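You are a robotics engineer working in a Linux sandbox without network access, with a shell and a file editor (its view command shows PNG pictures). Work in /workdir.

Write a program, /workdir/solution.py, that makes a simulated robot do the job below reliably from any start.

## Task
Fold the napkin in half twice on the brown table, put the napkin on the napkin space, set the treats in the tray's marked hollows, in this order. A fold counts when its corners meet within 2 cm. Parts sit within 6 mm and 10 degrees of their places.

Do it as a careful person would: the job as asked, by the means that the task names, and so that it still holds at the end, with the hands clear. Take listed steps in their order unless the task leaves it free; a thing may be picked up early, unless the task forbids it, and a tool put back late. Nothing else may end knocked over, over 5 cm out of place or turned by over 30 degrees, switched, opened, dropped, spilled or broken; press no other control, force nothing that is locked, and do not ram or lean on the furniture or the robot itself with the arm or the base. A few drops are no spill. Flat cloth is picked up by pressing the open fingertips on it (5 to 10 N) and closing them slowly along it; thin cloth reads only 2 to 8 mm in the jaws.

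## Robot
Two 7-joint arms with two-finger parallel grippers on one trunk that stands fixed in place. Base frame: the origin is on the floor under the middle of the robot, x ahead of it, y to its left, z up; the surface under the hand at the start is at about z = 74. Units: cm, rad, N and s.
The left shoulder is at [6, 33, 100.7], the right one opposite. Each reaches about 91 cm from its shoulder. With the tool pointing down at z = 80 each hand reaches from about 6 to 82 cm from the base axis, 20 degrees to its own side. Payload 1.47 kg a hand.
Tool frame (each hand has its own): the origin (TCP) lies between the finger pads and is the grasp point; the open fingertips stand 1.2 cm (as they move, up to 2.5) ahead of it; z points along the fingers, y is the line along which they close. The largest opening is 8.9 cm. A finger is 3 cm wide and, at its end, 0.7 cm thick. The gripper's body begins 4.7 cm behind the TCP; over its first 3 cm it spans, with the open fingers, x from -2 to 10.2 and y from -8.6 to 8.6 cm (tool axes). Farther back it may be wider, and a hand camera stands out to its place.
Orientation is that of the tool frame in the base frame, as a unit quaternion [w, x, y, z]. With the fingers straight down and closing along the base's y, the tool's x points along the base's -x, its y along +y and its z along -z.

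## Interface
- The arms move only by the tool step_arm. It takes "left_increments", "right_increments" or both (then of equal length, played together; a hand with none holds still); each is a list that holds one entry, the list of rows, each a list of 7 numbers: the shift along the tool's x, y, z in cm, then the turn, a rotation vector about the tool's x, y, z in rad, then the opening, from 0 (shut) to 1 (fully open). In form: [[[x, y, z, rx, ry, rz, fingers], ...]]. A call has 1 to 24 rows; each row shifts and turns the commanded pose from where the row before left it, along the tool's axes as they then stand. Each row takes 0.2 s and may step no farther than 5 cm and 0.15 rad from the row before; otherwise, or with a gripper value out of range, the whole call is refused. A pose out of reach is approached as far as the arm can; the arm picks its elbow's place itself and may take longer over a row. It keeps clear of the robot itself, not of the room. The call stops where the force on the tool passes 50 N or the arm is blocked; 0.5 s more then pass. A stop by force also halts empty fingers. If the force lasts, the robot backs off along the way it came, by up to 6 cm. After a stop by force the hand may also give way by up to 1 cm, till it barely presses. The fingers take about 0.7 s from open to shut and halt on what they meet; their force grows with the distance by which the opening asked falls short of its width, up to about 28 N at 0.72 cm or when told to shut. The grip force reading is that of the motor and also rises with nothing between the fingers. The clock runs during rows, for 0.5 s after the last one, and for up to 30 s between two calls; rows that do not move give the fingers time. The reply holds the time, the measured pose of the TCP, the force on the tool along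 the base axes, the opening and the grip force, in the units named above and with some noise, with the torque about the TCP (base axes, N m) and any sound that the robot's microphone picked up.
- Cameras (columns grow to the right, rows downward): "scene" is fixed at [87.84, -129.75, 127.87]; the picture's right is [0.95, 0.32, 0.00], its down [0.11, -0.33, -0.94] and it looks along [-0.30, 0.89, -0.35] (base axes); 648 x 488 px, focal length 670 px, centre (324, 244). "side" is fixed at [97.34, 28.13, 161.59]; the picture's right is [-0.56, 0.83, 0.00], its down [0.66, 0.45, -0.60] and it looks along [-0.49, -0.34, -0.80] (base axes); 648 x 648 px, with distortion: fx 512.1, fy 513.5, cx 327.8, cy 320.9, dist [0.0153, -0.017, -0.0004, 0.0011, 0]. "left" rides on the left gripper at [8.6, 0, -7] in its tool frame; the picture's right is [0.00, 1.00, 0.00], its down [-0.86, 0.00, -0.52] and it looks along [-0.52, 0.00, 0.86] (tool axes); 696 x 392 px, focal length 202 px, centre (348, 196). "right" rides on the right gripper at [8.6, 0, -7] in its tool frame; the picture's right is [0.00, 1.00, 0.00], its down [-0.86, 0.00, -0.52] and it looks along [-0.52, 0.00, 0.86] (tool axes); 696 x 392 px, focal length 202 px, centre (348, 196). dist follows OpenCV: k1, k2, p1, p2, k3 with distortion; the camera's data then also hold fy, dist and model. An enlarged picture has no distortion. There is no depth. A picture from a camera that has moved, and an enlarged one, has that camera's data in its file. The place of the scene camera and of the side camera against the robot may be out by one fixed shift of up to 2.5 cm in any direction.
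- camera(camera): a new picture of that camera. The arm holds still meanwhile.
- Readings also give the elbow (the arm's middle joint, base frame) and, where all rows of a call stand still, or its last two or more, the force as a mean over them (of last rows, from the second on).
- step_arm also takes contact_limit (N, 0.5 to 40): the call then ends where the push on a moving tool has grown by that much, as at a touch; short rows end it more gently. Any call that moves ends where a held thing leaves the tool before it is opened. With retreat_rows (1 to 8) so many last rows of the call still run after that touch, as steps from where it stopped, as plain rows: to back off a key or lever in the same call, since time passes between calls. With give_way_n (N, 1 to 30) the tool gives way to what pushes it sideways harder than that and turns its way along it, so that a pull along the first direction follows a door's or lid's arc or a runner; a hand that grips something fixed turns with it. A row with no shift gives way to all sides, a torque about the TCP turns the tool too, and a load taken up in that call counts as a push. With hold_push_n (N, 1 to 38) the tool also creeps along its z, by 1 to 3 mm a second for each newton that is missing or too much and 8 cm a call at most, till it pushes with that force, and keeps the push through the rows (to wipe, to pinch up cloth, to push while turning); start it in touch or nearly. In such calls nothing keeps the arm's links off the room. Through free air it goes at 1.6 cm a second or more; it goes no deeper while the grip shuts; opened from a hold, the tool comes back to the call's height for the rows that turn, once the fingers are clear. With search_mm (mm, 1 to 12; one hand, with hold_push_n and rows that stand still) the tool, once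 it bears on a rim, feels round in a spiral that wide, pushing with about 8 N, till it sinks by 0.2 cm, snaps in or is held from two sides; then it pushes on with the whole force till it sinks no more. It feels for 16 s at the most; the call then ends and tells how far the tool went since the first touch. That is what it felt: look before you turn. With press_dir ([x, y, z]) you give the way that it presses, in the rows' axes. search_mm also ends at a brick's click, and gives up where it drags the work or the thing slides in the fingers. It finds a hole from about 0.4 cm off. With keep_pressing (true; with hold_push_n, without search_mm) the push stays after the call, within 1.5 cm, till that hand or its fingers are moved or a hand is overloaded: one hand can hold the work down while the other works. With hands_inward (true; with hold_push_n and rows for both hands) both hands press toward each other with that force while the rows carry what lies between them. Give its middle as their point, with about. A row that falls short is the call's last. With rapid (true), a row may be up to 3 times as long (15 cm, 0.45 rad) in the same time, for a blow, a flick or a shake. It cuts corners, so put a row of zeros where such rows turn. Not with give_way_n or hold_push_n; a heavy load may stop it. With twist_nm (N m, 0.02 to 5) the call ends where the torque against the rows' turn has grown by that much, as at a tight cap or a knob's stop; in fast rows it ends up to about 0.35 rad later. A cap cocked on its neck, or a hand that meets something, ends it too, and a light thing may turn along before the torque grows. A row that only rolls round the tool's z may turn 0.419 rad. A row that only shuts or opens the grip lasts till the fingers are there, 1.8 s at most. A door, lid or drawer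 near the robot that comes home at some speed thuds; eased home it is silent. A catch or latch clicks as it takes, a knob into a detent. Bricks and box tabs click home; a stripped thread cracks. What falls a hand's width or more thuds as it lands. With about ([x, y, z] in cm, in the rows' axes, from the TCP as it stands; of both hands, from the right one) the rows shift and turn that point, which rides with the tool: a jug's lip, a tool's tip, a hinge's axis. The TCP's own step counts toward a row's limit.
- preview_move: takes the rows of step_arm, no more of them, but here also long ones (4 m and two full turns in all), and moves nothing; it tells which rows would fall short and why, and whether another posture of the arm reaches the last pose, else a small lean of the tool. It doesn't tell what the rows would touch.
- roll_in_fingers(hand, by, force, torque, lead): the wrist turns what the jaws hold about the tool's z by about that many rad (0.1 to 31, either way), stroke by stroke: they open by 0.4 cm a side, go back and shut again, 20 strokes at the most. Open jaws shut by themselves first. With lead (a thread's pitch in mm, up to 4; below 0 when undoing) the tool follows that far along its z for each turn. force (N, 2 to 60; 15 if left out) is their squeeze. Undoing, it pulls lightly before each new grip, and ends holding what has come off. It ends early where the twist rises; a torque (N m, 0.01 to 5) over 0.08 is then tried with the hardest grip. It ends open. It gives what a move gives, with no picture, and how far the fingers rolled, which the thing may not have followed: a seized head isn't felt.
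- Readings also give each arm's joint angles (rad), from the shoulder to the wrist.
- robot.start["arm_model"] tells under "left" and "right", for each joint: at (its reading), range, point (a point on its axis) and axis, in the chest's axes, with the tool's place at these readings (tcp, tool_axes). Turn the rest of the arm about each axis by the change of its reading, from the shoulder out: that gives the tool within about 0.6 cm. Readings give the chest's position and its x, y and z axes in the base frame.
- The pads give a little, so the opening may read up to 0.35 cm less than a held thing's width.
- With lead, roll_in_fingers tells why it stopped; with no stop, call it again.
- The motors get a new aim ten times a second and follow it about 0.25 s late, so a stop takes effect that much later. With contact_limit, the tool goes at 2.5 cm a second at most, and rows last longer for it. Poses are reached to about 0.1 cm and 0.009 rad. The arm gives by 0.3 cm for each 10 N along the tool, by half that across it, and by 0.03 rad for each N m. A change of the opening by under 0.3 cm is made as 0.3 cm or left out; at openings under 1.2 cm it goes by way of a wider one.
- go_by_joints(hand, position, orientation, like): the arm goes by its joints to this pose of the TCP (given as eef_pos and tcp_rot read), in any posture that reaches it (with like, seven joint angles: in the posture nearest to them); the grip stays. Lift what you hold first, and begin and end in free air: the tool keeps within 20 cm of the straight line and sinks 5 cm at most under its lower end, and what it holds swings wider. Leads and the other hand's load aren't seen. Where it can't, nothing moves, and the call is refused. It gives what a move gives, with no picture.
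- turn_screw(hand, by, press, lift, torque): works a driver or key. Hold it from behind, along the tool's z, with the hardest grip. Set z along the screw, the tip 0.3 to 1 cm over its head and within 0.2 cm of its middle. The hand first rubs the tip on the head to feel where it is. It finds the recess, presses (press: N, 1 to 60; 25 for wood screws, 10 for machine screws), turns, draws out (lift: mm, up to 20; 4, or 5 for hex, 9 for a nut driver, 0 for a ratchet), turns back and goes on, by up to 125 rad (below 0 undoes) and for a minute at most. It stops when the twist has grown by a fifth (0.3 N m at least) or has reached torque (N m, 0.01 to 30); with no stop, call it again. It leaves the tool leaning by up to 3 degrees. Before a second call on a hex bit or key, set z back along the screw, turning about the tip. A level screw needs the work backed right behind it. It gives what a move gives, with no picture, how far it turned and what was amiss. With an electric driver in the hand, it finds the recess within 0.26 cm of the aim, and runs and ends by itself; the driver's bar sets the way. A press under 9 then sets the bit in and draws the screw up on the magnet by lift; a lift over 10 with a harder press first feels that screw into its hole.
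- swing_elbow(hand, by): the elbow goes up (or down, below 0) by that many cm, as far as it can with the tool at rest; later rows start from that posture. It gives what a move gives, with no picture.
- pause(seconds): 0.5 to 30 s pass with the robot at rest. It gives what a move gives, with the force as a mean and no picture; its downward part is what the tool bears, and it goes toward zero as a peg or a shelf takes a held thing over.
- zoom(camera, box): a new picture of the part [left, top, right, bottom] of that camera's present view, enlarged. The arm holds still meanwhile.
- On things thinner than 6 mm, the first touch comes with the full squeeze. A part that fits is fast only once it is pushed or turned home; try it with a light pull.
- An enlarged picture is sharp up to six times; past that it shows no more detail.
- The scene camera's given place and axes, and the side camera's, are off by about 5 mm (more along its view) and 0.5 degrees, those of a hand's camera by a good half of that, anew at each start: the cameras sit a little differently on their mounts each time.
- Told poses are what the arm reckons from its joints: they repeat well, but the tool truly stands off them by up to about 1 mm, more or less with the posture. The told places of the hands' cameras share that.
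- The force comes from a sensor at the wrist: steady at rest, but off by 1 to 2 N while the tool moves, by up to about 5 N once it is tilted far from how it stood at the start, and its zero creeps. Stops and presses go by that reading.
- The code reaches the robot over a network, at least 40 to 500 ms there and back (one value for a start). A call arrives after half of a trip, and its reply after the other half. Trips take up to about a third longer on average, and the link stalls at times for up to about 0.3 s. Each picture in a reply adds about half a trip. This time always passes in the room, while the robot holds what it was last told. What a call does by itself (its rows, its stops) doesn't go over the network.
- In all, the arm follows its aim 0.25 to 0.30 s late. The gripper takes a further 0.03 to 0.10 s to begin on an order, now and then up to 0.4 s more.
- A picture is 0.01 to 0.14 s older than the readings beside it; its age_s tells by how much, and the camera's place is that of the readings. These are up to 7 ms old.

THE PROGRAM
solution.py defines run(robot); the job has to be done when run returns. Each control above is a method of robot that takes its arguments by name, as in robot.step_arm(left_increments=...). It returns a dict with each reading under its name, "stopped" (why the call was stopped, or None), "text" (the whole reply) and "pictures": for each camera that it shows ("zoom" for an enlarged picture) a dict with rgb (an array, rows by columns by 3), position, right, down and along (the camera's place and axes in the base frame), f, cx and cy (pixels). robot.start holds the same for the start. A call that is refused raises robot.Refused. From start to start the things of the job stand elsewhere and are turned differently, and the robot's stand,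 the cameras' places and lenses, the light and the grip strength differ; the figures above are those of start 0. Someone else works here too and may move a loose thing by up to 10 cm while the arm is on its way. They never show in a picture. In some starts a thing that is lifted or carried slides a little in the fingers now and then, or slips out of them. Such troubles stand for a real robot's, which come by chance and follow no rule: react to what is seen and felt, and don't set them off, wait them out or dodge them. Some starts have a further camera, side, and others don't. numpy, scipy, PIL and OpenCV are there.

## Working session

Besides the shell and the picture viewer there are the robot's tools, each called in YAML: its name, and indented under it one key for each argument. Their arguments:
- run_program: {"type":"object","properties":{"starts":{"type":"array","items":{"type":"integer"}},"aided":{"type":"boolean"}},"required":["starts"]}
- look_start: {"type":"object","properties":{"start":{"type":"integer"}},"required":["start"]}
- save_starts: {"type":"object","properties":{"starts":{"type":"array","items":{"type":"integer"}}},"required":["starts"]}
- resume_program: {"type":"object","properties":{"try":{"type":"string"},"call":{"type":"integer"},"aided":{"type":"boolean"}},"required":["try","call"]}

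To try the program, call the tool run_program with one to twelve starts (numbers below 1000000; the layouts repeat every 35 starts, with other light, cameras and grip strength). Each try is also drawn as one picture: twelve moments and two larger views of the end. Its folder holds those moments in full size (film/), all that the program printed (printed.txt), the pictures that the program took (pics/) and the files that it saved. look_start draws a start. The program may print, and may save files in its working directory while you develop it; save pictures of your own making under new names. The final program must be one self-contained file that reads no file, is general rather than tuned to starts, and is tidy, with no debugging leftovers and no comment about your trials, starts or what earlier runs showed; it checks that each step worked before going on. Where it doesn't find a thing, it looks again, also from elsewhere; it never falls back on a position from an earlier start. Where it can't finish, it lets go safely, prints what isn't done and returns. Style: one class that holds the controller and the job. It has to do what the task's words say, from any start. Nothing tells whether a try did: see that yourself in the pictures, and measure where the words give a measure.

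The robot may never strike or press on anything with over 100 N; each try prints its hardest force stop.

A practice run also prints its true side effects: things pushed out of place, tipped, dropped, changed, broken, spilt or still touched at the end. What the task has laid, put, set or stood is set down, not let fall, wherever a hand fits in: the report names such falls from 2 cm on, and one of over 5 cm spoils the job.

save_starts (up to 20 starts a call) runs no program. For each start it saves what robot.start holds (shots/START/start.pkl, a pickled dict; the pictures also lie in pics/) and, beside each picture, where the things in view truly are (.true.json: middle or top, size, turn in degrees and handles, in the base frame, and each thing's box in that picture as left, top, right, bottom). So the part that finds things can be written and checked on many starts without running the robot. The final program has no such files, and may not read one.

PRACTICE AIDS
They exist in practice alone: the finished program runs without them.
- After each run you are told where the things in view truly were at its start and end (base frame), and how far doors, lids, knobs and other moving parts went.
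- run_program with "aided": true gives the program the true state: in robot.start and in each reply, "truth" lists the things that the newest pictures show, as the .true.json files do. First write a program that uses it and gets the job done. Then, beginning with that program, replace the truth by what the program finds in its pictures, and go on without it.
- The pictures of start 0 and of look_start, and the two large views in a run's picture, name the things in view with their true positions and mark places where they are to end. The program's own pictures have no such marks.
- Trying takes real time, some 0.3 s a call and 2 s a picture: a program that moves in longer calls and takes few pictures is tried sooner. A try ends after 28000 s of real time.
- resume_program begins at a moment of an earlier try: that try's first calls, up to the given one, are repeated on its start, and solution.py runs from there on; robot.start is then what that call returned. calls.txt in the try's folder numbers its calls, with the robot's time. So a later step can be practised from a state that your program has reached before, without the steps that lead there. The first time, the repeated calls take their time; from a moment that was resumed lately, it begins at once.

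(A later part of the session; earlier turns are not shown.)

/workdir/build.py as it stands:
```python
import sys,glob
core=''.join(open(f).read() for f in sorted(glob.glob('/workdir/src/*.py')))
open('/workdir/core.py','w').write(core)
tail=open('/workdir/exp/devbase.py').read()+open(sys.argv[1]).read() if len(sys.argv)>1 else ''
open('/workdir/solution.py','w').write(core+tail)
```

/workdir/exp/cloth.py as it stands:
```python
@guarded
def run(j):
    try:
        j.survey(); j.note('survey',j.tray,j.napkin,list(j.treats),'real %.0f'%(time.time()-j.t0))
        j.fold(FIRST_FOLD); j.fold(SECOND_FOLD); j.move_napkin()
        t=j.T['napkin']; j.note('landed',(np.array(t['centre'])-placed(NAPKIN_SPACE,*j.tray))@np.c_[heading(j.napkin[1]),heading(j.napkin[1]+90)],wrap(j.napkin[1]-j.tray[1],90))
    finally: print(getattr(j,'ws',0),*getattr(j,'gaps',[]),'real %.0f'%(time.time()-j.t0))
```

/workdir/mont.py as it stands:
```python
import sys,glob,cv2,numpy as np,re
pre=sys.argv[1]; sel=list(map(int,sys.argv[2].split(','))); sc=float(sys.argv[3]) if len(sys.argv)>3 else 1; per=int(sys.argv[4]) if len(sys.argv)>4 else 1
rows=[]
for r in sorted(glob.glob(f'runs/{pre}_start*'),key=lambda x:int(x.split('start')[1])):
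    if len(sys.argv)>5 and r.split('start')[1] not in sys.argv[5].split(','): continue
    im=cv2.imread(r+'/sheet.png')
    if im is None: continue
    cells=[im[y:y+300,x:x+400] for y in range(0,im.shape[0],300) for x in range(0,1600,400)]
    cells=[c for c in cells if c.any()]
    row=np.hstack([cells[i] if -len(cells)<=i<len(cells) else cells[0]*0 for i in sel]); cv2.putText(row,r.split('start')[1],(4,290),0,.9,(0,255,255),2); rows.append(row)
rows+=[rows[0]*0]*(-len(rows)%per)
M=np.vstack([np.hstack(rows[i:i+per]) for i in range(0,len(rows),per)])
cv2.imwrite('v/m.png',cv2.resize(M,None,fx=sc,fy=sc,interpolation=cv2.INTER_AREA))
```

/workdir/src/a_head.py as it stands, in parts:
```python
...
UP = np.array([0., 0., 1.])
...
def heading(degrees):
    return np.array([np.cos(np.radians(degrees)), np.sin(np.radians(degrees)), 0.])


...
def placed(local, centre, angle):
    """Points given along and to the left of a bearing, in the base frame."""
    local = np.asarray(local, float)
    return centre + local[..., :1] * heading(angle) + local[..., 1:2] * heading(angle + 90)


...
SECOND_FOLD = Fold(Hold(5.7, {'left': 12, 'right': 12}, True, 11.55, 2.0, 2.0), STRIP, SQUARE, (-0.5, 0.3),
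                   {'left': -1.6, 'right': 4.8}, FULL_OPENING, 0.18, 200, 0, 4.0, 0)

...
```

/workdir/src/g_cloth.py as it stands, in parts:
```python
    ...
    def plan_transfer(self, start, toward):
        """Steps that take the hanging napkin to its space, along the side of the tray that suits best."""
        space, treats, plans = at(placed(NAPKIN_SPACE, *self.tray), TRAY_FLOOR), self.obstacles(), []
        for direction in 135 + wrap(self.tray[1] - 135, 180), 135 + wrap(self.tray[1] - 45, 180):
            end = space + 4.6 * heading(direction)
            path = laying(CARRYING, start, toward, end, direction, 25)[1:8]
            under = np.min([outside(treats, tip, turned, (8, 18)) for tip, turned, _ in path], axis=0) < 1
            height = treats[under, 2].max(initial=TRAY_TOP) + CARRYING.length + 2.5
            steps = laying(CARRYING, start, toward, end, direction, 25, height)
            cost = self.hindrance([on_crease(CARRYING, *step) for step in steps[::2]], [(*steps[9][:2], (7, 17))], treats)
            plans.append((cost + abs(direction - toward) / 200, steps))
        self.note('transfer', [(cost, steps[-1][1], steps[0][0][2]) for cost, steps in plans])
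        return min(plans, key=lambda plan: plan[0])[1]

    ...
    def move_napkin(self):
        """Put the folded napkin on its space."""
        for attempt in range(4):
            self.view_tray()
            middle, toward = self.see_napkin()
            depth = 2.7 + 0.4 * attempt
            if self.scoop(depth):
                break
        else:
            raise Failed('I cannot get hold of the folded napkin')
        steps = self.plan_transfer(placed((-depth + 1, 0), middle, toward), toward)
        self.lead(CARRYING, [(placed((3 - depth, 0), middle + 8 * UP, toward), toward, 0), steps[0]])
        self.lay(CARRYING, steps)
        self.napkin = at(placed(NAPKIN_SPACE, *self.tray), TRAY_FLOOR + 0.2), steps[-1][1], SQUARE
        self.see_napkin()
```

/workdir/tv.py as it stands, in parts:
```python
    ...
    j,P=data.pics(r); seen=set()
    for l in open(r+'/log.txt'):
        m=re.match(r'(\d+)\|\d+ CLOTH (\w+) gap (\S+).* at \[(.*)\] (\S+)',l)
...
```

View /workdir/v/m.png

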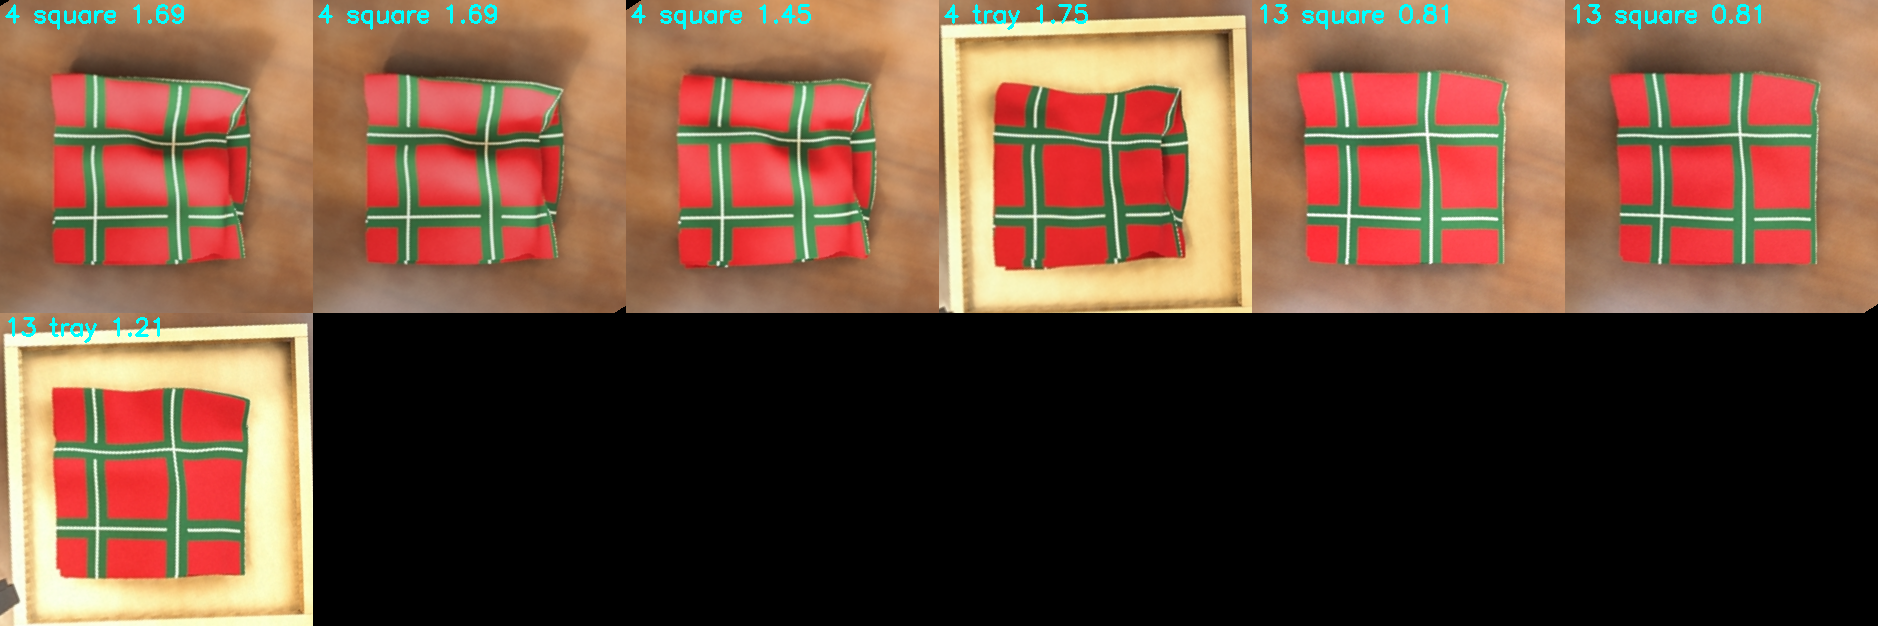

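View /workdir/v/m2.png

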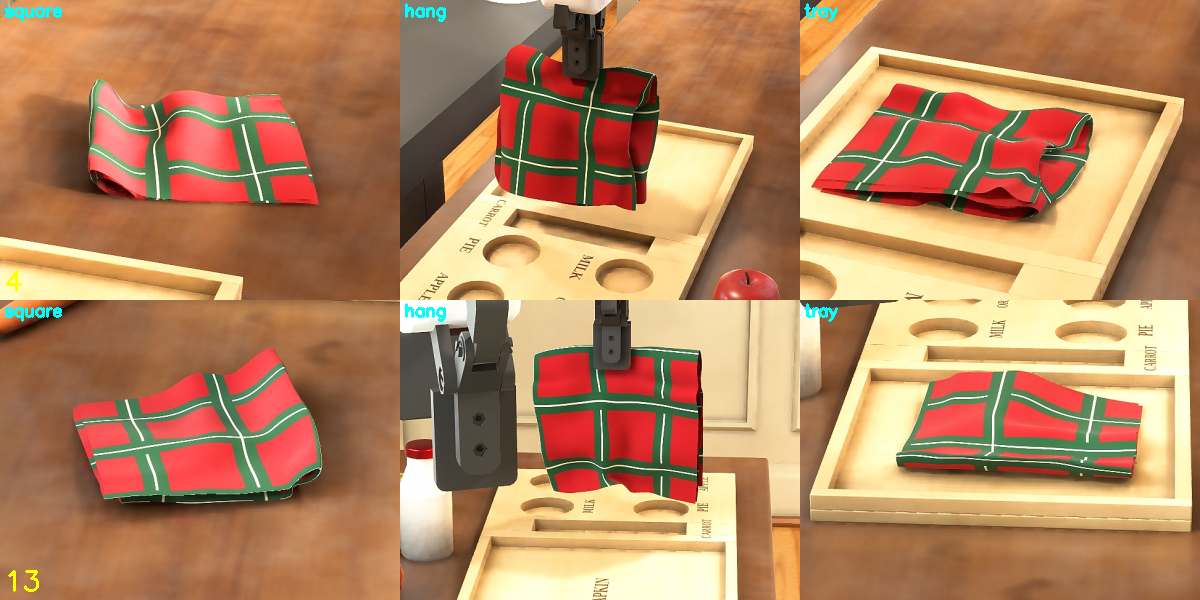

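```bash
cd /workdir && python - <<'E'
a=open('src/a_head.py').read()
a=a.replace("FULL_OPENING, 0.18, 200, 0, 4.0, 0)","FULL_OPENING, 0.18, 200, 0, 2.9, 0)")
open('src/a_head.py','w').write(a)
g=open('src/g_cloth.py').read()
g=g.replace("end = space + 4.6 * heading(direction)","end = placed((4.6, -0.5), space, direction)")
g=g.replace("depth = 2.7 + 0.4 * attempt","depth = 3.2 + 0.4 * attempt")
g=g.replace("steps = self.plan_transfer(placed((-depth + 1, 0), middle, toward), toward)","steps = self.plan_transfer(placed((-2, 0), middle, toward), toward)")
g=g.replace("[(placed((3 - depth, 0), middle + 8 * UP, toward), toward, 0), steps[0]]","[(middle + 8 * UP, toward, 0), steps[0]]")
open('src/g_cloth.py','w').write(g)
E
python build.py exp/cloth.py; cat > cl.py <<'E'
import sys,glob,re
# cl.py PRE [pattern]: compact cloth log
pat=sys.argv[2] if len(sys.argv)>2 else 'CLOTH|pinch|scoop|plan|STOP|SHORT|REFUSED|landed|Error|Failed'
for r in sorted(glob.glob(f'runs/{sys.argv[1]}_start*'),key=lambda x:int(x.split('start')[1])):
    s=int(r.split('start')[1]); print('==',s,s%35); last=''
    for l in open(r+'/log.txt'):
        if re.search(pat,l):
            l=re.sub(r'\s+',' ',re.sub(r'^\d+\|\d+ ','',l)); l=re.sub(r' z \[.*?\]','',l).split(' at [')[0].split('time_s')[0].replace('CLOTH ','').replace('array','')
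            if l[:14]!=last[:14] or 'pinch' in l: print('  ',l[:190])
            last=l
E
```

```text
(no output)
```

run_program:
  starts: [35,36,37,38,40,41,42,43,45,46,47,53]
  aided: true

```text
start 35: the program ran to its end; ended at 134 s after 76 calls; force stops 0; side effects: none; picture: runs/028_start35/film.png
truly, at the start (base frame, cm): napkin middle [50.6, 17.4, 74.2], its own corners [[34.8, 33.2, 74.0], [34.2, 2.1, 74.0], [66.2, 1.1, 74.1], [66.8, 33.1, 74.0]], 100% lying open; brown table top [66.0, -5.0, 74.0], turned -90.0 degrees; napkin space top [47.1, -22.0, 74.8], turned -94.0 degrees; wooden treat tray middle [46.5, -31.1, 74.9], turned -94.0 degrees; small milk bottle middle [65.7, -58.3, 79.2], turned 145.0 degrees; mince pie middle [78.3, -30.0, 75.4], turned -69.0 degrees; small orange middle [68.8, -30.3, 76.2], turned 134.0 degrees; small apple middle [78.0, -13.7, 76.4], turned -91.0 degrees; carrot middle [64.8, -11.9, 75.1], turned 25.0 degrees
truly, at the end (base frame, cm): napkin middle [50.6, 17.4, 74.2], its own corners [[34.8, 33.2, 74.0], [34.2, 2.1, 74.0], [66.2, 1.1, 74.1], [66.8, 33.1, 74.0]], 100% lying open; brown table top [66.0, -5.0, 74.0], turned -90.0 degrees; napkin space top [47.1, -22.0, 74.8], turned -94.0 degrees; wooden treat tray middle [46.5, -31.1, 74.9], turned -94.0 degrees; small milk bottle middle [65.7, -58.3, 79.2], turned 145.0 degrees; mince pie middle [78.3, -30.0, 75.4], turned -69.0 degrees; small orange middle [68.8, -30.3, 76.2], turned 134.0 degrees; small apple middle [78.0, -13.7, 76.4], turned -91.0 degrees; carrot middle [64.8, -11.9, 75.1], turned 25.0 degrees
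0 open 45.0 open 45.0 open 45.0 open 45.0 real 199
EXC Failed('I cannot get hold of the napkin')

start 36: the program ran to its end; ended at 127 s after 80 calls; force stops 0; side effects: none; picture: runs/028_start36/film.png
truly, at the start (base frame, cm): napkin middle [60.2, 21.5, 74.2], its own corners [[44.2, 37.1, 74.0], [44.1, 6.0, 74.0], [76.0, 5.5, 74.1], [76.1, 37.4, 74.0]], 100% lying open; brown table top [66.0, 0.0, 74.0], turned -90.0 degrees; napkin space top [48.7, -19.2, 74.8], turned -96.0 degrees; wooden treat tray middle [47.8, -28.3, 74.9], turned -96.0 degrees; small milk bottle middle [67.2, -16.0, 79.2], turned 75.0 degrees; mince pie middle [55.4, 0.3, 75.4], turned 78.0 degrees; small orange middle [66.8, -49.7, 76.2], turned 23.0 degrees; small apple middle [85.2, -27.5, 76.4], turned -6.0 degrees; carrot middle [74.0, -5.0, 75.1], turned 7.0 degrees
truly, at the end (base frame, cm): napkin middle [60.2, 21.5, 74.2], its own corners [[44.2, 37.1, 74.0], [44.1, 6.0, 74.0], [76.0, 5.5, 74.1], [76.1, 37.4, 74.0]], 100% lying open; brown table top [66.0, 0.0, 74.0], turned -90.0 degrees; napkin space top [48.7, -19.2, 74.8], turned -96.0 degrees; wooden treat tray middle [47.8, -28.3, 74.9], turned -96.0 degrees; small milk bottle middle [67.2, -16.0, 79.2], turned 75.0 degrees; mince pie middle [55.4, 0.3, 75.4], turned 78.0 degrees; small orange middle [66.8, -49.7, 76.2], turned 23.0 degrees; small apple middle [85.2, -27.5, 76.4], turned -6.0 degrees; carrot middle [74.0, -5.0, 75.1], turned 7.0 degrees
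0 open 44.8 open 44.8 open 44.8 open 44.8 real 180
EXC Failed('I cannot get hold of the napkin')

start 37: the program ran to its end; ended at 177 s after 98 calls; force stops 0; side effects: none; picture: runs/028_start37/film.png
truly, at the start (base frame, cm): napkin middle [47.8, 33.0, 74.2], its own corners [[34.8, 51.2, 74.0], [29.2, 20.7, 74.0], [60.5, 14.4, 74.1], [66.4, 45.8, 74.0]], 100% lying open; brown table top [61.0, 10.0, 74.0], turned -90.0 degrees; napkin space top [41.0, -12.1, 74.8], turned -93.0 degrees; wooden treat tray middle [40.5, -21.2, 74.9], turned -93.0 degrees; small milk bottle middle [46.3, 5.1, 79.2], turned 27.0 degrees; mince pie middle [66.3, -12.5, 75.4], turned 120.0 degrees; small orange middle [61.5, -43.0, 76.2], turned -112.0 degrees; small apple middle [70.4, -28.8, 76.4], turned -165.0 degrees; carrot middle [63.4, -1.3, 75.1], turned 2.0 degrees
truly, at the end (base frame, cm): napkin middle [40.5, 25.8, 74.4], its own corners [[48.6, 19.6, 74.1], [48.6, 20.2, 74.1], [48.6, 18.9, 74.0], [48.0, 19.1, 74.6]], 22% lying open; brown table top [61.0, 10.0, 74.0], turned -90.0 degrees; napkin space top [41.0, -12.1, 74.8], turned -93.0 degrees; wooden treat tray middle [40.5, -21.2, 74.9], turned -93.0 degrees; small milk bottle middle [46.3, 5.1, 79.2], turned 27.0 degrees; mince pie middle [66.3, -12.5, 75.4], turned 120.0 degrees; small orange middle [61.5, -43.0, 76.2], turned -112.0 degrees; small apple middle [70.4, -28.8, 76.4], turned -165.0 degrees; carrot middle [63.4, -1.3, 75.1], turned 2.0 degrees
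[0.16, 0.16, 0.23, 0.2] strip 0.8 square 1.3 square 1.3 square 1.3 square 1.3 square 1.3 real 558
EXC Failed('I cannot get hold of the folded napkin')

start 38: the program ran to its end; ended at 125 s after 77 calls; force stops 0; side effects: none; picture: runs/028_start38/film.png
truly, at the start (base frame, cm): napkin middle [44.7, 30.1, 74.2], its own corners [[27.3, 44.2, 74.0], [30.0, 13.2, 74.0], [61.9, 15.6, 74.1], [59.2, 47.4, 74.0]], 100% lying open; brown table top [61.0, 5.0, 74.0], turned -90.0 degrees; napkin space top [42.1, -15.2, 74.8], turned -92.0 degrees; wooden treat tray middle [41.8, -24.3, 74.9], turned -92.0 degrees; small milk bottle middle [68.8, -18.4, 79.2], turned 52.0 degrees; mince pie middle [59.8, -11.5, 75.4], turned -129.0 degrees; small orange middle [69.5, -33.1, 76.2], turned 64.0 degrees; small apple middle [73.4, 6.1, 76.4], turned -31.0 degrees; carrot middle [64.9, 1.6, 75.1], turned 8.0 degrees
truly, at the end (base frame, cm): napkin middle [44.7, 30.1, 74.2], its own corners [[27.3, 44.2, 74.0], [30.0, 13.2, 74.0], [61.9, 15.6, 74.1], [59.2, 47.4, 74.0]], 100% lying open; brown table top [61.0, 5.0, 74.0], turned -90.0 degrees; napkin space top [42.1, -15.2, 74.8], turned -92.0 degrees; wooden treat tray middle [41.8, -24.3, 74.9], turned -92.0 degrees; small milk bottle middle [68.8, -18.4, 79.2], turned 52.0 degrees; mince pie middle [59.8, -11.5, 75.4], turned -129.0 degrees; small orange middle [69.5, -33.1, 76.2], turned 64.0 degrees; small apple middle [73.4, 6.1, 76.4], turned -31.0 degrees; carrot middle [64.9, 1.6, 75.1], turned 8.0 degrees
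0 open 45.0 open 45.0 open 45.0 open 45.0 real 190
EXC Failed('I cannot get hold of the napkin')

start 40: the program ran to its end; ended at 139 s after 78 calls; force stops 0; side effects: none; picture: runs/028_start40/film.png
truly, at the start (base frame, cm): napkin middle [58.3, 21.1, 74.2], its own corners [[47.5, 40.7, 74.0], [38.4, 11.0, 74.0], [68.8, 1.2, 74.1], [78.2, 31.7, 74.0]], 100% lying open; brown table top [71.0, -5.0, 74.0], turned -90.0 degrees; napkin space top [52.2, -12.9, 74.8], turned -90.0 degrees; wooden treat tray middle [52.3, -22.0, 74.9], turned -90.0 degrees; small milk bottle middle [65.3, -48.9, 79.2], turned -101.0 degrees; mince pie middle [85.8, -33.3, 75.4], turned -131.0 degrees; small orange middle [77.8, -24.0, 76.2], turned -39.0 degrees; small apple middle [67.6, -60.7, 76.4], turned 44.0 degrees; carrot middle [68.9, -15.4, 75.1], turned -10.0 degrees
truly, at the end (base frame, cm): napkin middle [58.3, 21.1, 74.2], its own corners [[47.5, 40.7, 74.0], [38.4, 11.0, 74.0], [68.8, 1.2, 74.1], [78.2, 31.7, 74.0]], 100% lying open; brown table top [71.0, -5.0, 74.0], turned -90.0 degrees; napkin space top [52.2, -12.9, 74.8], turned -90.0 degrees; wooden treat tray middle [52.3, -22.0, 74.9], turned -90.0 degrees; small milk bottle middle [65.3, -48.9, 79.2], turned -101.0 degrees; mince pie middle [85.8, -33.3, 75.4], turned -131.0 degrees; small orange middle [77.8, -24.0, 76.2], turned -39.0 degrees; small apple middle [67.6, -60.7, 76.4], turned 44.0 degrees; carrot middle [68.9, -15.4, 75.1], turned -10.0 degrees
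0 open 44.9 open 44.9 open 44.9 open 44.9 real 197
EXC Failed('I cannot get hold of the napkin')

start 41: the program ran to its end; ended at 190 s after 85 calls; force stops 0; side effects: none; picture: runs/028_start41/film.png
truly, at the start (base frame, cm): napkin middle [46.8, 30.6, 74.2], its own corners [[32.1, 47.5, 74.0], [29.4, 16.5, 74.0], [61.3, 13.3, 74.1], [64.0, 45.1, 74.0]], 100% lying open; brown table top [61.0, 5.0, 74.0], turned -90.0 degrees; napkin space top [43.3, -34.4, 74.8], turned 94.0 degrees; wooden treat tray middle [42.7, -25.3, 74.9], turned 94.0 degrees; small milk bottle middle [65.0, -17.1, 79.2], turned -48.0 degrees; mince pie middle [49.6, 4.1, 75.4], turned 103.0 degrees; small orange middle [67.1, -28.0, 76.2], turned 45.0 degrees; small apple middle [72.4, -2.2, 76.4], turned 96.0 degrees; carrot middle [65.1, 0.5, 75.1], turned -9.0 degrees
truly, at the end (base frame, cm): napkin middle [43.4, -34.8, 75.4], its own corners [[36.6, -42.7, 75.9], [40.3, -40.7, 75.7], [36.1, -41.9, 74.8], [36.2, -41.7, 76.9]], 23% lying open; brown table top [61.0, 5.0, 74.0], turned -90.0 degrees; napkin space top [43.3, -34.4, 74.8], turned 94.0 degrees; wooden treat tray middle [42.7, -25.3, 74.9], turned 94.0 degrees; small milk bottle middle [65.0, -17.1, 79.2], turned -48.0 degrees; mince pie middle [49.6, 4.1, 75.4], turned 103.0 degrees; small orange middle [67.1, -28.0, 76.2], turned 45.0 degrees; small apple middle [72.4, -2.2, 76.4], turned 96.0 degrees; carrot middle [65.1, 0.5, 75.1], turned -9.0 degrees
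[0.15, 0.15, 0.28, 0.24] strip 2.9 square 4.1 square 4.1 tray 4.5 real 953

start 42: the program ran to its end; ended at 187 s after 89 calls; force stops 0; side effects: none; picture: runs/028_start42/film.png
truly, at the start (base frame, cm): napkin middle [56.4, 20.9, 74.2], its own corners [[35.8, 29.6, 74.0], [47.0, 0.6, 74.0], [77.0, 11.8, 74.1], [65.4, 41.6, 74.0]], 100% lying open; brown table top [66.0, -5.0, 74.0], turned -90.0 degrees; napkin space top [44.4, -21.4, 74.8], turned -87.0 degrees; wooden treat tray middle [44.8, -30.5, 74.9], turned -87.0 degrees; small milk bottle middle [65.6, -55.0, 79.2], turned 137.0 degrees; mince pie middle [64.4, -28.0, 75.4], turned -146.0 degrees; small orange middle [66.1, -45.3, 76.2], turned 88.0 degrees; small apple middle [81.1, -13.1, 76.4], turned 45.0 degrees; carrot middle [69.7, -16.3, 75.1], turned -17.0 degrees
truly, at the end (base frame, cm): napkin middle [44.5, -22.0, 75.2], its own corners [[37.6, -30.0, 74.8], [37.7, -28.8, 74.9], [37.3, -29.3, 74.8], [37.8, -29.7, 74.9]], 22% lying open; brown table top [66.0, -5.0, 74.0], turned -90.0 degrees; napkin space top [44.4, -21.4, 74.8], turned -87.0 degrees; wooden treat tray middle [44.8, -30.5, 74.9], turned -87.0 degrees; small milk bottle middle [65.6, -55.0, 79.2], turned 137.0 degrees; mince pie middle [64.4, -28.0, 75.4], turned -146.0 degrees; small orange middle [66.1, -45.3, 76.2], turned 88.0 degrees; small apple middle [81.1, -13.1, 76.4], turned 45.0 degrees; carrot middle [69.7, -16.3, 75.1], turned -17.0 degrees
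[0.15, 0.15, 0.25, 0.45] strip 0.6 square 1.4 square 1.4 tray 1.2 real 849

start 43: the program ran to its end; ended at 201 s after 88 calls; force stops 0; side effects: none; picture: runs/028_start43/film.png
truly, at the start (base frame, cm): napkin middle [52.6, 33.0, 74.2], its own corners [[36.1, 48.1, 74.0], [37.0, 17.0, 74.0], [68.9, 17.5, 74.1], [68.0, 49.4, 74.0]], 100% lying open; brown table top [61.0, 10.0, 74.0], turned -90.0 degrees; napkin space top [41.5, -7.9, 74.8], turned -89.0 degrees; wooden treat tray middle [41.7, -17.0, 74.9], turned -89.0 degrees; small milk bottle middle [73.7, -14.9, 79.2], turned -47.0 degrees; mince pie middle [62.7, -14.3, 75.4], turned -149.0 degrees; small orange middle [74.8, -29.2, 76.2], turned 154.0 degrees; small apple middle [75.5, 5.7, 76.4], turned 9.0 degrees; carrot middle [65.5, -0.8, 75.1], turned 36.0 degrees; blue greeting card middle [87.0, 22.0, 79.3], turned -81.0 degrees
truly, at the end (base frame, cm): napkin middle [42.0, -7.7, 75.3], its own corners [[49.6, -14.4, 74.9], [48.5, -14.7, 74.9], [49.7, -15.2, 74.8], [49.6, -14.5, 74.9]], 22% lying open; brown table top [61.0, 10.0, 74.0], turned -90.0 degrees; napkin space top [41.5, -7.9, 74.8], turned -89.0 degrees; wooden treat tray middle [41.7, -17.0, 74.9], turned -89.0 degrees; small milk bottle middle [73.7, -14.9, 79.2], turned -47.0 degrees; mince pie middle [62.7, -14.3, 75.4], turned -149.0 degrees; small orange middle [74.8, -29.2, 76.2], turned 154.0 degrees; small apple middle [75.5, 5.7, 76.4], turned 9.0 degrees; carrot middle [65.5, -0.8, 75.1], turned 36.0 degrees
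[0.14, 0.14, 0.25, 0.22] strip 0.9 square 1.5 square 1.5 tray 1.3 real 798

start 45: the program ran to its end; ended at 190 s after 85 calls; force stops 0; side effects: none; picture: runs/028_start45/film.png
truly, at the start (base frame, cm): napkin middle [58.2, 27.3, 74.2], its own corners [[43.1, 43.8, 74.0], [41.2, 12.5, 74.0], [73.1, 10.9, 74.0], [75.1, 42.1, 74.0]], 100% lying open; brown table top [66.0, 5.0, 74.0], turned -90.0 degrees; napkin space top [50.8, -20.9, 74.8], turned -99.0 degrees; wooden treat tray middle [49.4, -29.9, 74.9], turned -99.0 degrees; small milk bottle middle [70.4, -34.9, 79.2], turned 169.0 degrees; mince pie middle [56.3, -0.7, 75.4], turned -111.0 degrees; small orange middle [72.4, -21.4, 76.2], turned -67.0 degrees; small apple middle [69.4, -11.2, 76.4], turned -137.0 degrees; carrot middle [72.3, 5.8, 75.2], turned -1.0 degrees; white greeting card middle [92.0, -41.0, 79.3], turned -106.0 degrees
truly, at the end (base frame, cm): napkin middle [50.7, -21.1, 75.5], its own corners [[42.2, -27.4, 76.0], [43.0, -26.7, 75.7], [42.9, -26.2, 75.6], [41.8, -26.2, 76.0]], 23% lying open; brown table top [66.0, 5.0, 74.0], turned -90.0 degrees; napkin space top [50.8, -20.9, 74.8], turned -99.0 degrees; wooden treat tray middle [49.4, -29.9, 74.9], turned -99.0 degrees; small milk bottle middle [70.4, -34.9, 79.2], turned 169.0 degrees; mince pie middle [56.3, -0.7, 75.4], turned -111.0 degrees; small orange middle [72.4, -21.4, 76.2], turned -67.0 degrees; small apple middle [69.4, -11.2, 76.4], turned -137.0 degrees; carrot middle [72.3, 5.8, 75.1], turned -1.0 degrees
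[0.17, 0.17, 0.23, 0.2] strip 0.3 square 1.1 square 1.1 tray 1.5 real 914

start 46: the program ran to its end; ended at 119 s after 74 calls; force stops 0; side effects: none; picture: runs/028_start46/film.png
truly, at the start (base frame, cm): napkin middle [56.3, 29.7, 74.2], its own corners [[45.3, 49.2, 74.0], [36.4, 19.4, 74.0], [67.0, 9.8, 74.1], [76.1, 40.5, 74.0]], 100% lying open; brown table top [66.0, 5.0, 74.0], turned -90.0 degrees; napkin space top [45.8, -17.7, 74.8], turned -88.0 degrees; wooden treat tray middle [46.1, -26.8, 74.9], turned -88.0 degrees; small milk bottle middle [81.0, -18.6, 79.2], turned -36.0 degrees; mince pie middle [52.4, 0.1, 75.4], turned -9.0 degrees; small orange middle [71.7, -27.6, 76.2], turned -61.0 degrees; small apple middle [77.9, -6.8, 76.4], turned 67.0 degrees; carrot middle [67.9, 0.8, 75.1], turned 15.0 degrees
truly, at the end (base frame, cm): napkin middle [56.3, 29.7, 74.2], its own corners [[45.3, 49.2, 74.0], [36.4, 19.4, 74.0], [67.0, 9.8, 74.1], [76.1, 40.5, 74.0]], 100% lying open; brown table top [66.0, 5.0, 74.0], turned -90.0 degrees; napkin space top [45.8, -17.7, 74.8], turned -88.0 degrees; wooden treat tray middle [46.1, -26.8, 74.9], turned -88.0 degrees; small milk bottle middle [81.0, -18.6, 79.2], turned -36.0 degrees; mince pie middle [52.4, 0.1, 75.4], turned -9.0 degrees; small orange middle [71.7, -27.6, 76.2], turned -61.0 degrees; small apple middle [77.9, -6.8, 76.4], turned 67.0 degrees; carrot middle [67.9, 0.8, 75.1], turned 15.0 degrees
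0 open 45.0 open 45.0 open 45.0 open 45.0 real 169
EXC Failed('I cannot get hold of the napkin')

start 47: the program ran to its end; ended at 152 s after 78 calls; force stops 0; side effects: none; picture: runs/028_start47/film.png
truly, at the start (base frame, cm): napkin middle [48.8, 35.9, 74.2], its own corners [[31.1, 49.6, 74.0], [34.5, 18.6, 74.0], [66.4, 21.8, 74.1], [62.8, 53.5, 74.0]], 100% lying open; brown table top [66.0, 10.0, 74.0], turned -90.0 degrees; napkin space top [44.3, 1.4, 74.8], turned -89.0 degrees; wooden treat tray middle [44.5, -7.8, 74.9], turned -89.0 degrees; small milk bottle middle [81.0, -2.7, 79.2], turned -122.0 degrees; mince pie middle [78.7, -17.0, 75.4], turned -76.0 degrees; small orange middle [61.8, -37.7, 76.2], turned 35.0 degrees; small apple middle [66.8, -17.0, 76.4], turned 43.0 degrees; carrot middle [67.4, -1.9, 75.1], turned 27.0 degrees
truly, at the end (base frame, cm): napkin middle [48.8, 35.9, 74.2], its own corners [[31.1, 49.6, 74.0], [34.5, 18.6, 74.0], [66.4, 21.8, 74.1], [62.8, 53.5, 74.0]], 100% lying open; brown table top [66.0, 10.0, 74.0], turned -90.0 degrees; napkin space top [44.3, 1.4, 74.8], turned -89.0 degrees; wooden treat tray middle [44.5, -7.8, 74.9], turned -89.0 degrees; small milk bottle middle [81.0, -2.7, 79.2], turned -122.0 degrees; mince pie middle [78.7, -17.0, 75.4], turned -76.0 degrees; small orange middle [61.8, -37.7, 76.2], turned 35.0 degrees; small apple middle [66.8, -17.0, 76.4], turned 43.0 degrees; carrot middle [67.4, -1.9, 75.1], turned 27.0 degrees
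0 open 44.9 open 44.9 open 44.9 open 44.9 real 194
EXC Failed('I cannot get hold of the napkin')

start 53: the program ran to its end; ended at 134 s after 77 calls; force stops 0; side effects: none; picture: runs/028_start53/film.png
truly, at the start (base frame, cm): napkin middle [42.7, 30.2, 74.2], its own corners [[23.0, 40.9, 74.0], [31.4, 10.9, 74.0], [62.3, 19.1, 74.1], [53.7, 49.9, 74.0]], 100% lying open; brown table top [56.0, 5.0, 74.0], turned -90.0 degrees; napkin space top [37.4, -9.1, 74.8], turned -85.0 degrees; wooden treat tray middle [38.1, -18.2, 74.9], turned -85.0 degrees; small milk bottle middle [69.4, -10.7, 79.2], turned -25.0 degrees; mince pie middle [66.5, -23.6, 75.4], turned 91.0 degrees; small orange middle [62.7, -36.8, 76.2], turned -39.0 degrees; small apple middle [59.6, -9.9, 76.4], turned 60.0 degrees; carrot middle [57.7, 1.5, 75.1], turned -1.0 degrees
truly, at the end (base frame, cm): napkin middle [42.7, 30.2, 74.2], its own corners [[23.0, 40.9, 74.0], [31.4, 10.9, 74.0], [62.3, 19.1, 74.1], [53.7, 49.9, 74.0]], 100% lying open; brown table top [56.0, 5.0, 74.0], turned -90.0 degrees; napkin space top [37.4, -9.1, 74.8], turned -85.0 degrees; wooden treat tray middle [38.1, -18.2, 74.9], turned -85.0 degrees; small milk bottle middle [69.4, -10.7, 79.2], turned -25.0 degrees; mince pie middle [66.5, -23.6, 75.4], turned 91.0 degrees; small orange middle [62.7, -36.8, 76.2], turned -39.0 degrees; small apple middle [59.6, -9.9, 76.4], turned 60.0 degrees; carrot middle [57.7, 1.5, 75.1], turned -1.0 degrees
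0 open 44.9 open 44.9 open 44.9 open 44.9 real 188
EXC Failed('I cannot get hold of the napkin')
```

```bash
cd /workdir; for s in 35 36 38 40 46 47 53; do echo == $s; grep -E "napkin|mark|SHORT|REF|STOP" runs/028_start$s/log.txt | sed -n 3,7p | cut -c1-150; done; python cl.py 028 'CLOTH [st]|pinch|scoop|STOP|SHORT|REFUSED|landed|transfer' | grep -v "^==.*xx" | cut -c1-200
```

```text
== 35
31|58 mark left ([50.89 29.93 74.  ] [ 0.07 -0.58  0.  ])
37|67 napkin (32.00 32.00) 0.89 [50.47 17.22 74.  ] 179.00
43|79 napkin (32.00 32.00) 0.65 [50.67 17.27 74.  ] 179.00
43|79 mark left ([50.89 29.94 74.  ] [ 0.2  -0.07  0.  ])
44|79 napkin (32.00 32.00) 0.60 [50.42 10.97 74.  ] 179.00
== 36
33|60 mark left ([60.11 34.1  74.  ] [ 0.06 -0.02  0.  ])
34|60 napkin (32.00 32.00) 0.63 [60.11 15.05 74.  ] 181
34|60 mark right ([60.04  8.77 74.  ] [-0.46  0.25  0.  ])
40|68 napkin (32.00 32.00) 0.86 [60.14 21.4  74.  ] 179.00
46|79 napkin (32.00 32.00) 0.60 [59.99 21.48 74.  ] 179.00
== 38
31|57 mark left ([43.57 42.56 74.  ] [-0.26 -0.22  0.  ])
37|65 napkin (32.00 32.00) 0.86 [44.53 30.12 74.  ] 185.00
43|76 napkin (32.00 32.00) 0.65 [44.69 29.9  74.  ] 185.00
43|76 mark left ([43.57 42.55 74.  ] [ 0.16 -0.32  0.  ])
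44|76 napkin (32.00 32.00) 0.59 [45.11 23.89 74.  ] 185.00
== 40
35|67 mark left ([61.75 33.05 74.  ] [-0.11 -0.37  0.  ])
41|76 napkin (32.00 32.00) 0.91 [58.34 21.21 74.  ] 163.00
47|88 napkin (32.00 32.00) 0.64 [59.92 27.05 74.  ] 163.00
47|88 mark left ([61.78 33.08 74.  ] [-0.31 -0.38  0.  ])
53|97 napkin (32.00 32.00) 0.87 [58.39 21.18 74.  ] 163.00
== 46
31|58 mark left ([59.67 41.83 74.  ] [-0.56  0.23  0.  ])
37|65 napkin (32.00 32.00) 0.89 [56.33 29.67 74.  ] 163.00
43|76 napkin (32.00 32.00) 0.62 [57.89 35.78 74.  ] 163.00
43|76 mark left ([59.67 41.84 74.  ] [-0.4  -0.07  0.  ])
49|82 napkin (32.00 32.00) 0.83 [56.32 29.69 74.  ] 163.00
== 47
35|72 mark left ([47.46 48.42 74.  ] [ 0.53 -0.12  0.  ])
41|82 napkin (32.00 32.00) 0.87 [48.81 35.77 74.  ] 187.00
47|94 napkin (32.00 32.00) 0.65 [48.19 42.17 74.  ] 187.00
47|94 mark left ([47.45 48.46 74.  ] [ 0.2  -0.02  0.  ])
53|104 napkin (32.00 32.00) 0.84 [48.84 35.74 74.  ] 187.00
== 53
31|60 mark left ([39.21 42.43 74.  ] [-0.43 -0.66  0.  ])
37|68 napkin (32.00 32.00) 0.87 [42.75 30.12 74.  ] 195.00
43|82 napkin (32.00 32.00) 0.64 [42.55 30.22 74.  ] 195.00
43|82 mark left ([39.18 42.43 74.  ] [-0.26 -0.05  0.  ])
44|82 napkin (32.00 32.00) 0.63 [44.44 24.14 74.  ] 195.00
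== 35 0
== 36 1
== 37 2
   pinch ((left 0.16) (right 0.16)) 
   strip gap 0.77 along [-15.9 15.9 15.9 -15.7] across [7.9 6.9 7.7 8. ] top 75.70 open 0.49 ctr [-0.2 0.4 0.2]
   pinch ((left 0.23) (right 0.20)) 
   SHORT {'left': ([-0.1, 0.1, -0.3]), 'right': ([-0. , -0.2, -0.6])} 
   square gap 1.35 along [-8.4 -8.4 -8.3 -7.7] across [7.6 7. 8.3 8. ] top 77.00 open 0.22 ctr [-1. 0.5 0.4]
   REFUSED go_by_joints it found no way there; nothing moved 
   SHORT {'right': ([ 0.2, -0.1, 4.3])} 
   square gap 1.35 along [-8.3 -8.4 -8.3 -7.7] across [7.6 7. 8.3 8. ] top 77.00 open 0.22 ctr [-1. 0.5 0.4]
   REFUSED go_by_joints it found no way there; nothing moved 
   SHORT {'right': ([ 0.3, -0.2, 4.6])} 
   square gap 1.35 along [-8.3 -8.4 -8.3 -7.7] across [7.6 7. 8.3 8. ] top 77.00 open 0.22 ctr [-1. 0.5 0.4]
   REFUSED go_by_joints it found no way there; nothing moved 
   SHORT {'right': ([ 0.2, -0.2, 4.5])} 
   square gap 1.35 along [-8.3 -8.4 -8.3 -7.7] across [7.6 7. 8.3 8. ] top 77.00 open 0.22 ctr [-1. 0.5 0.4]
   REFUSED go_by_joints it found no way there; nothing moved 
   SHORT {'right': ([ 0.1, -0.1, 4.4])} 
== 38 3
== 40 5
== 41 6
   pinch ((left 0.15) (right 0.15)) 
   strip gap 2.95 along [-16.2 14.9 15.8 -16. ] across [7.9 4.8 7.6 7.7] top 75.90 open 0.49 ctr [-0.3 0.4 0.3]
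   pinch ((left 0.28) (right 0.24)) 
   SHORT {'left': ([-0. , 0.1, -0.3]), 'right': ([-0.1, -0.1, -0.6])} 
   square gap 4.05 along [-8.4 -8. -7.7 -7.9] across [7.4 4.7 8.8 7.4] top 76.70 open 0.23 ctr [-1.1 0.5 0.5]
   scoop 0.20 
   transfer ((0.53 93.62 93.20) (6.45 183.62 93.20)) 
   tray gap 4.46 along [-8.5 -6.6 -7.7 -7.5] across [7.4 3.6 7.8 7.7] top 77.30 open 0.23 ctr [-0.8 0.3 0.4]
   landed [-0.25 -0.15] -2.00 
== 42 7
   pinch ((left 0.15) (right 0.15)) 
   strip gap 0.57 along [-16.2 15.8 15.7 -16. ] across [7.9 7.6 8. 7.4] top 75.60 open 0.49 ctr [-0.1 0.5 0.2]
   pinch ((left 0.25) (right 0.45)) 
   SHORT {'left': ([-0.1, 0.1, -0.4]), 'right': ([-0.1, -0.1, -0.8])} 
   square gap 1.42 along [-8.1 -7.6 -7.3 -8. ] across [8.1 8.2 9. 7.7] top 75.80 open 0.23 ctr [-0.8 0.7 0.4]
   scoop 0.25 
   transfer ((0.55 92.40 92.10) (2.36 182.40 92.10)) 
   tray gap 1.21 along [-8. -6.9 -7.3 -7.8] across [8.1 7.9 8.3 7.9] top 76.60 open 0.22 ctr [-0.6 0.6 0.2]
   landed [-0.51 -0.11] 2.00 
== 43 8
   pinch ((left 0.14) (right 0.14)) 
   strip gap 0.88 along [-16.4 14.9 15.7 -16.1] across [6.9 8.1 8.2 7.6] top 75.70 open 0.49 ctr [-0.2 0.4 0.3]
   pinch ((left 0.25) (right 0.22)) 
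   SHORT {'left': ([-0.2, -0.1, -0.5]), 'right': ([-0. , -0.2, -0.8])} 
   square gap 1.51 along [-8.1 -7.1 -7.4 -8. ] across [7.4 7.8 8.7 7.8] top 75.90 open 0.23 ctr [-0.5 0.6 0.6]
   scoop 0.25 
   transfer ((0.54 90.93 92.10) (0.09 180.93 92.10)) 
   tray gap 1.30 along [-7.9 -6.8 -8. -7.9] across [7.8 8. 8.6 7.9] top 76.40 open 0.22 ctr [-0.7 0.7 0.3]
   landed [-0.49 -0.13] 2.00 
== 45 10
   pinch ((left 0.17) (right 0.17)) 
   strip gap 0.32 along [-16.1 15.4 15.4 -16.1] across [7.8 7.6 7.9 7.7] top 75.50 open 0.50 ctr [-0.2 0.4 0.2]
   pinch ((left 0.23) (right 0.20)) 
   SHORT {'left': ([-0.1, 0. , -0.5]), 'right': ([ 0. , -0.1, -0.7])} 
   square gap 1.12 along [-8.4 -7.6 -7.4 -7.7] across [7.6 7.8 8.1 7.9] top 75.80 open 0.23 ctr [-0.8 0.6 0.7]
   scoop 0.26 
   transfer ((0.59 81.07 93.20) (0.71 171.07 93.20)) 
   tray gap 1.51 along [-8.7 -7.9 -7.3 -7.7] across [7.2 6.6 6.8 7.8] top 77.00 open 0.23 ctr [-0.7 0.3 0.5]
   landed [-0.22 0.08] -4.00 
== 46 11
== 47 12
== 53 18
```

```bash
cd /workdir && grep plan runs/028_start{37,41,42,43,45}/log.txt; python mont.py 028 0,1,2,3 1 1 37,41,42,43,45
```

```text
runs/028_start37/log.txt:26|47 plan 1.51 [ 44.29  29.58 115.97  29.17   8.18] 127
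runs/028_start37/log.txt:46|89 plan 0.92 [ 37.09  25.43 186.67  -0.82   0.01] 173
runs/028_start41/log.txt:26|47 plan 1.26 [ 45.46  27.09 115.77  28.89   5.92] 213
runs/028_start41/log.txt:46|97 plan 0.10 [ 39.69  14.03 200.12  -0.03  -0.  ] 117
runs/028_start42/log.txt:30|54 plan 0.39 [ 48.92  18.02 111.97  30.83  -0.01] 123
runs/028_start42/log.txt:50|97 plan 0.00 [ 42.  12. 200.   0.   0.] 81
runs/028_start43/log.txt:30|63 plan 1.43 [ 45.4   30.26 123.97  31.15   3.05] 155
runs/028_start43/log.txt:50|109 plan 0.09 [ 41.32  14.14 199.47   1.95   0.01] 127
runs/028_start45/log.txt:26|54 plan 0.65 [ 51.32  22.97 115.71  32.21   0.67] 182
runs/028_start45/log.txt:46|99 plan 0.05 [ 43.21  11.37 198.41  -0.06   0.  ] 154
```

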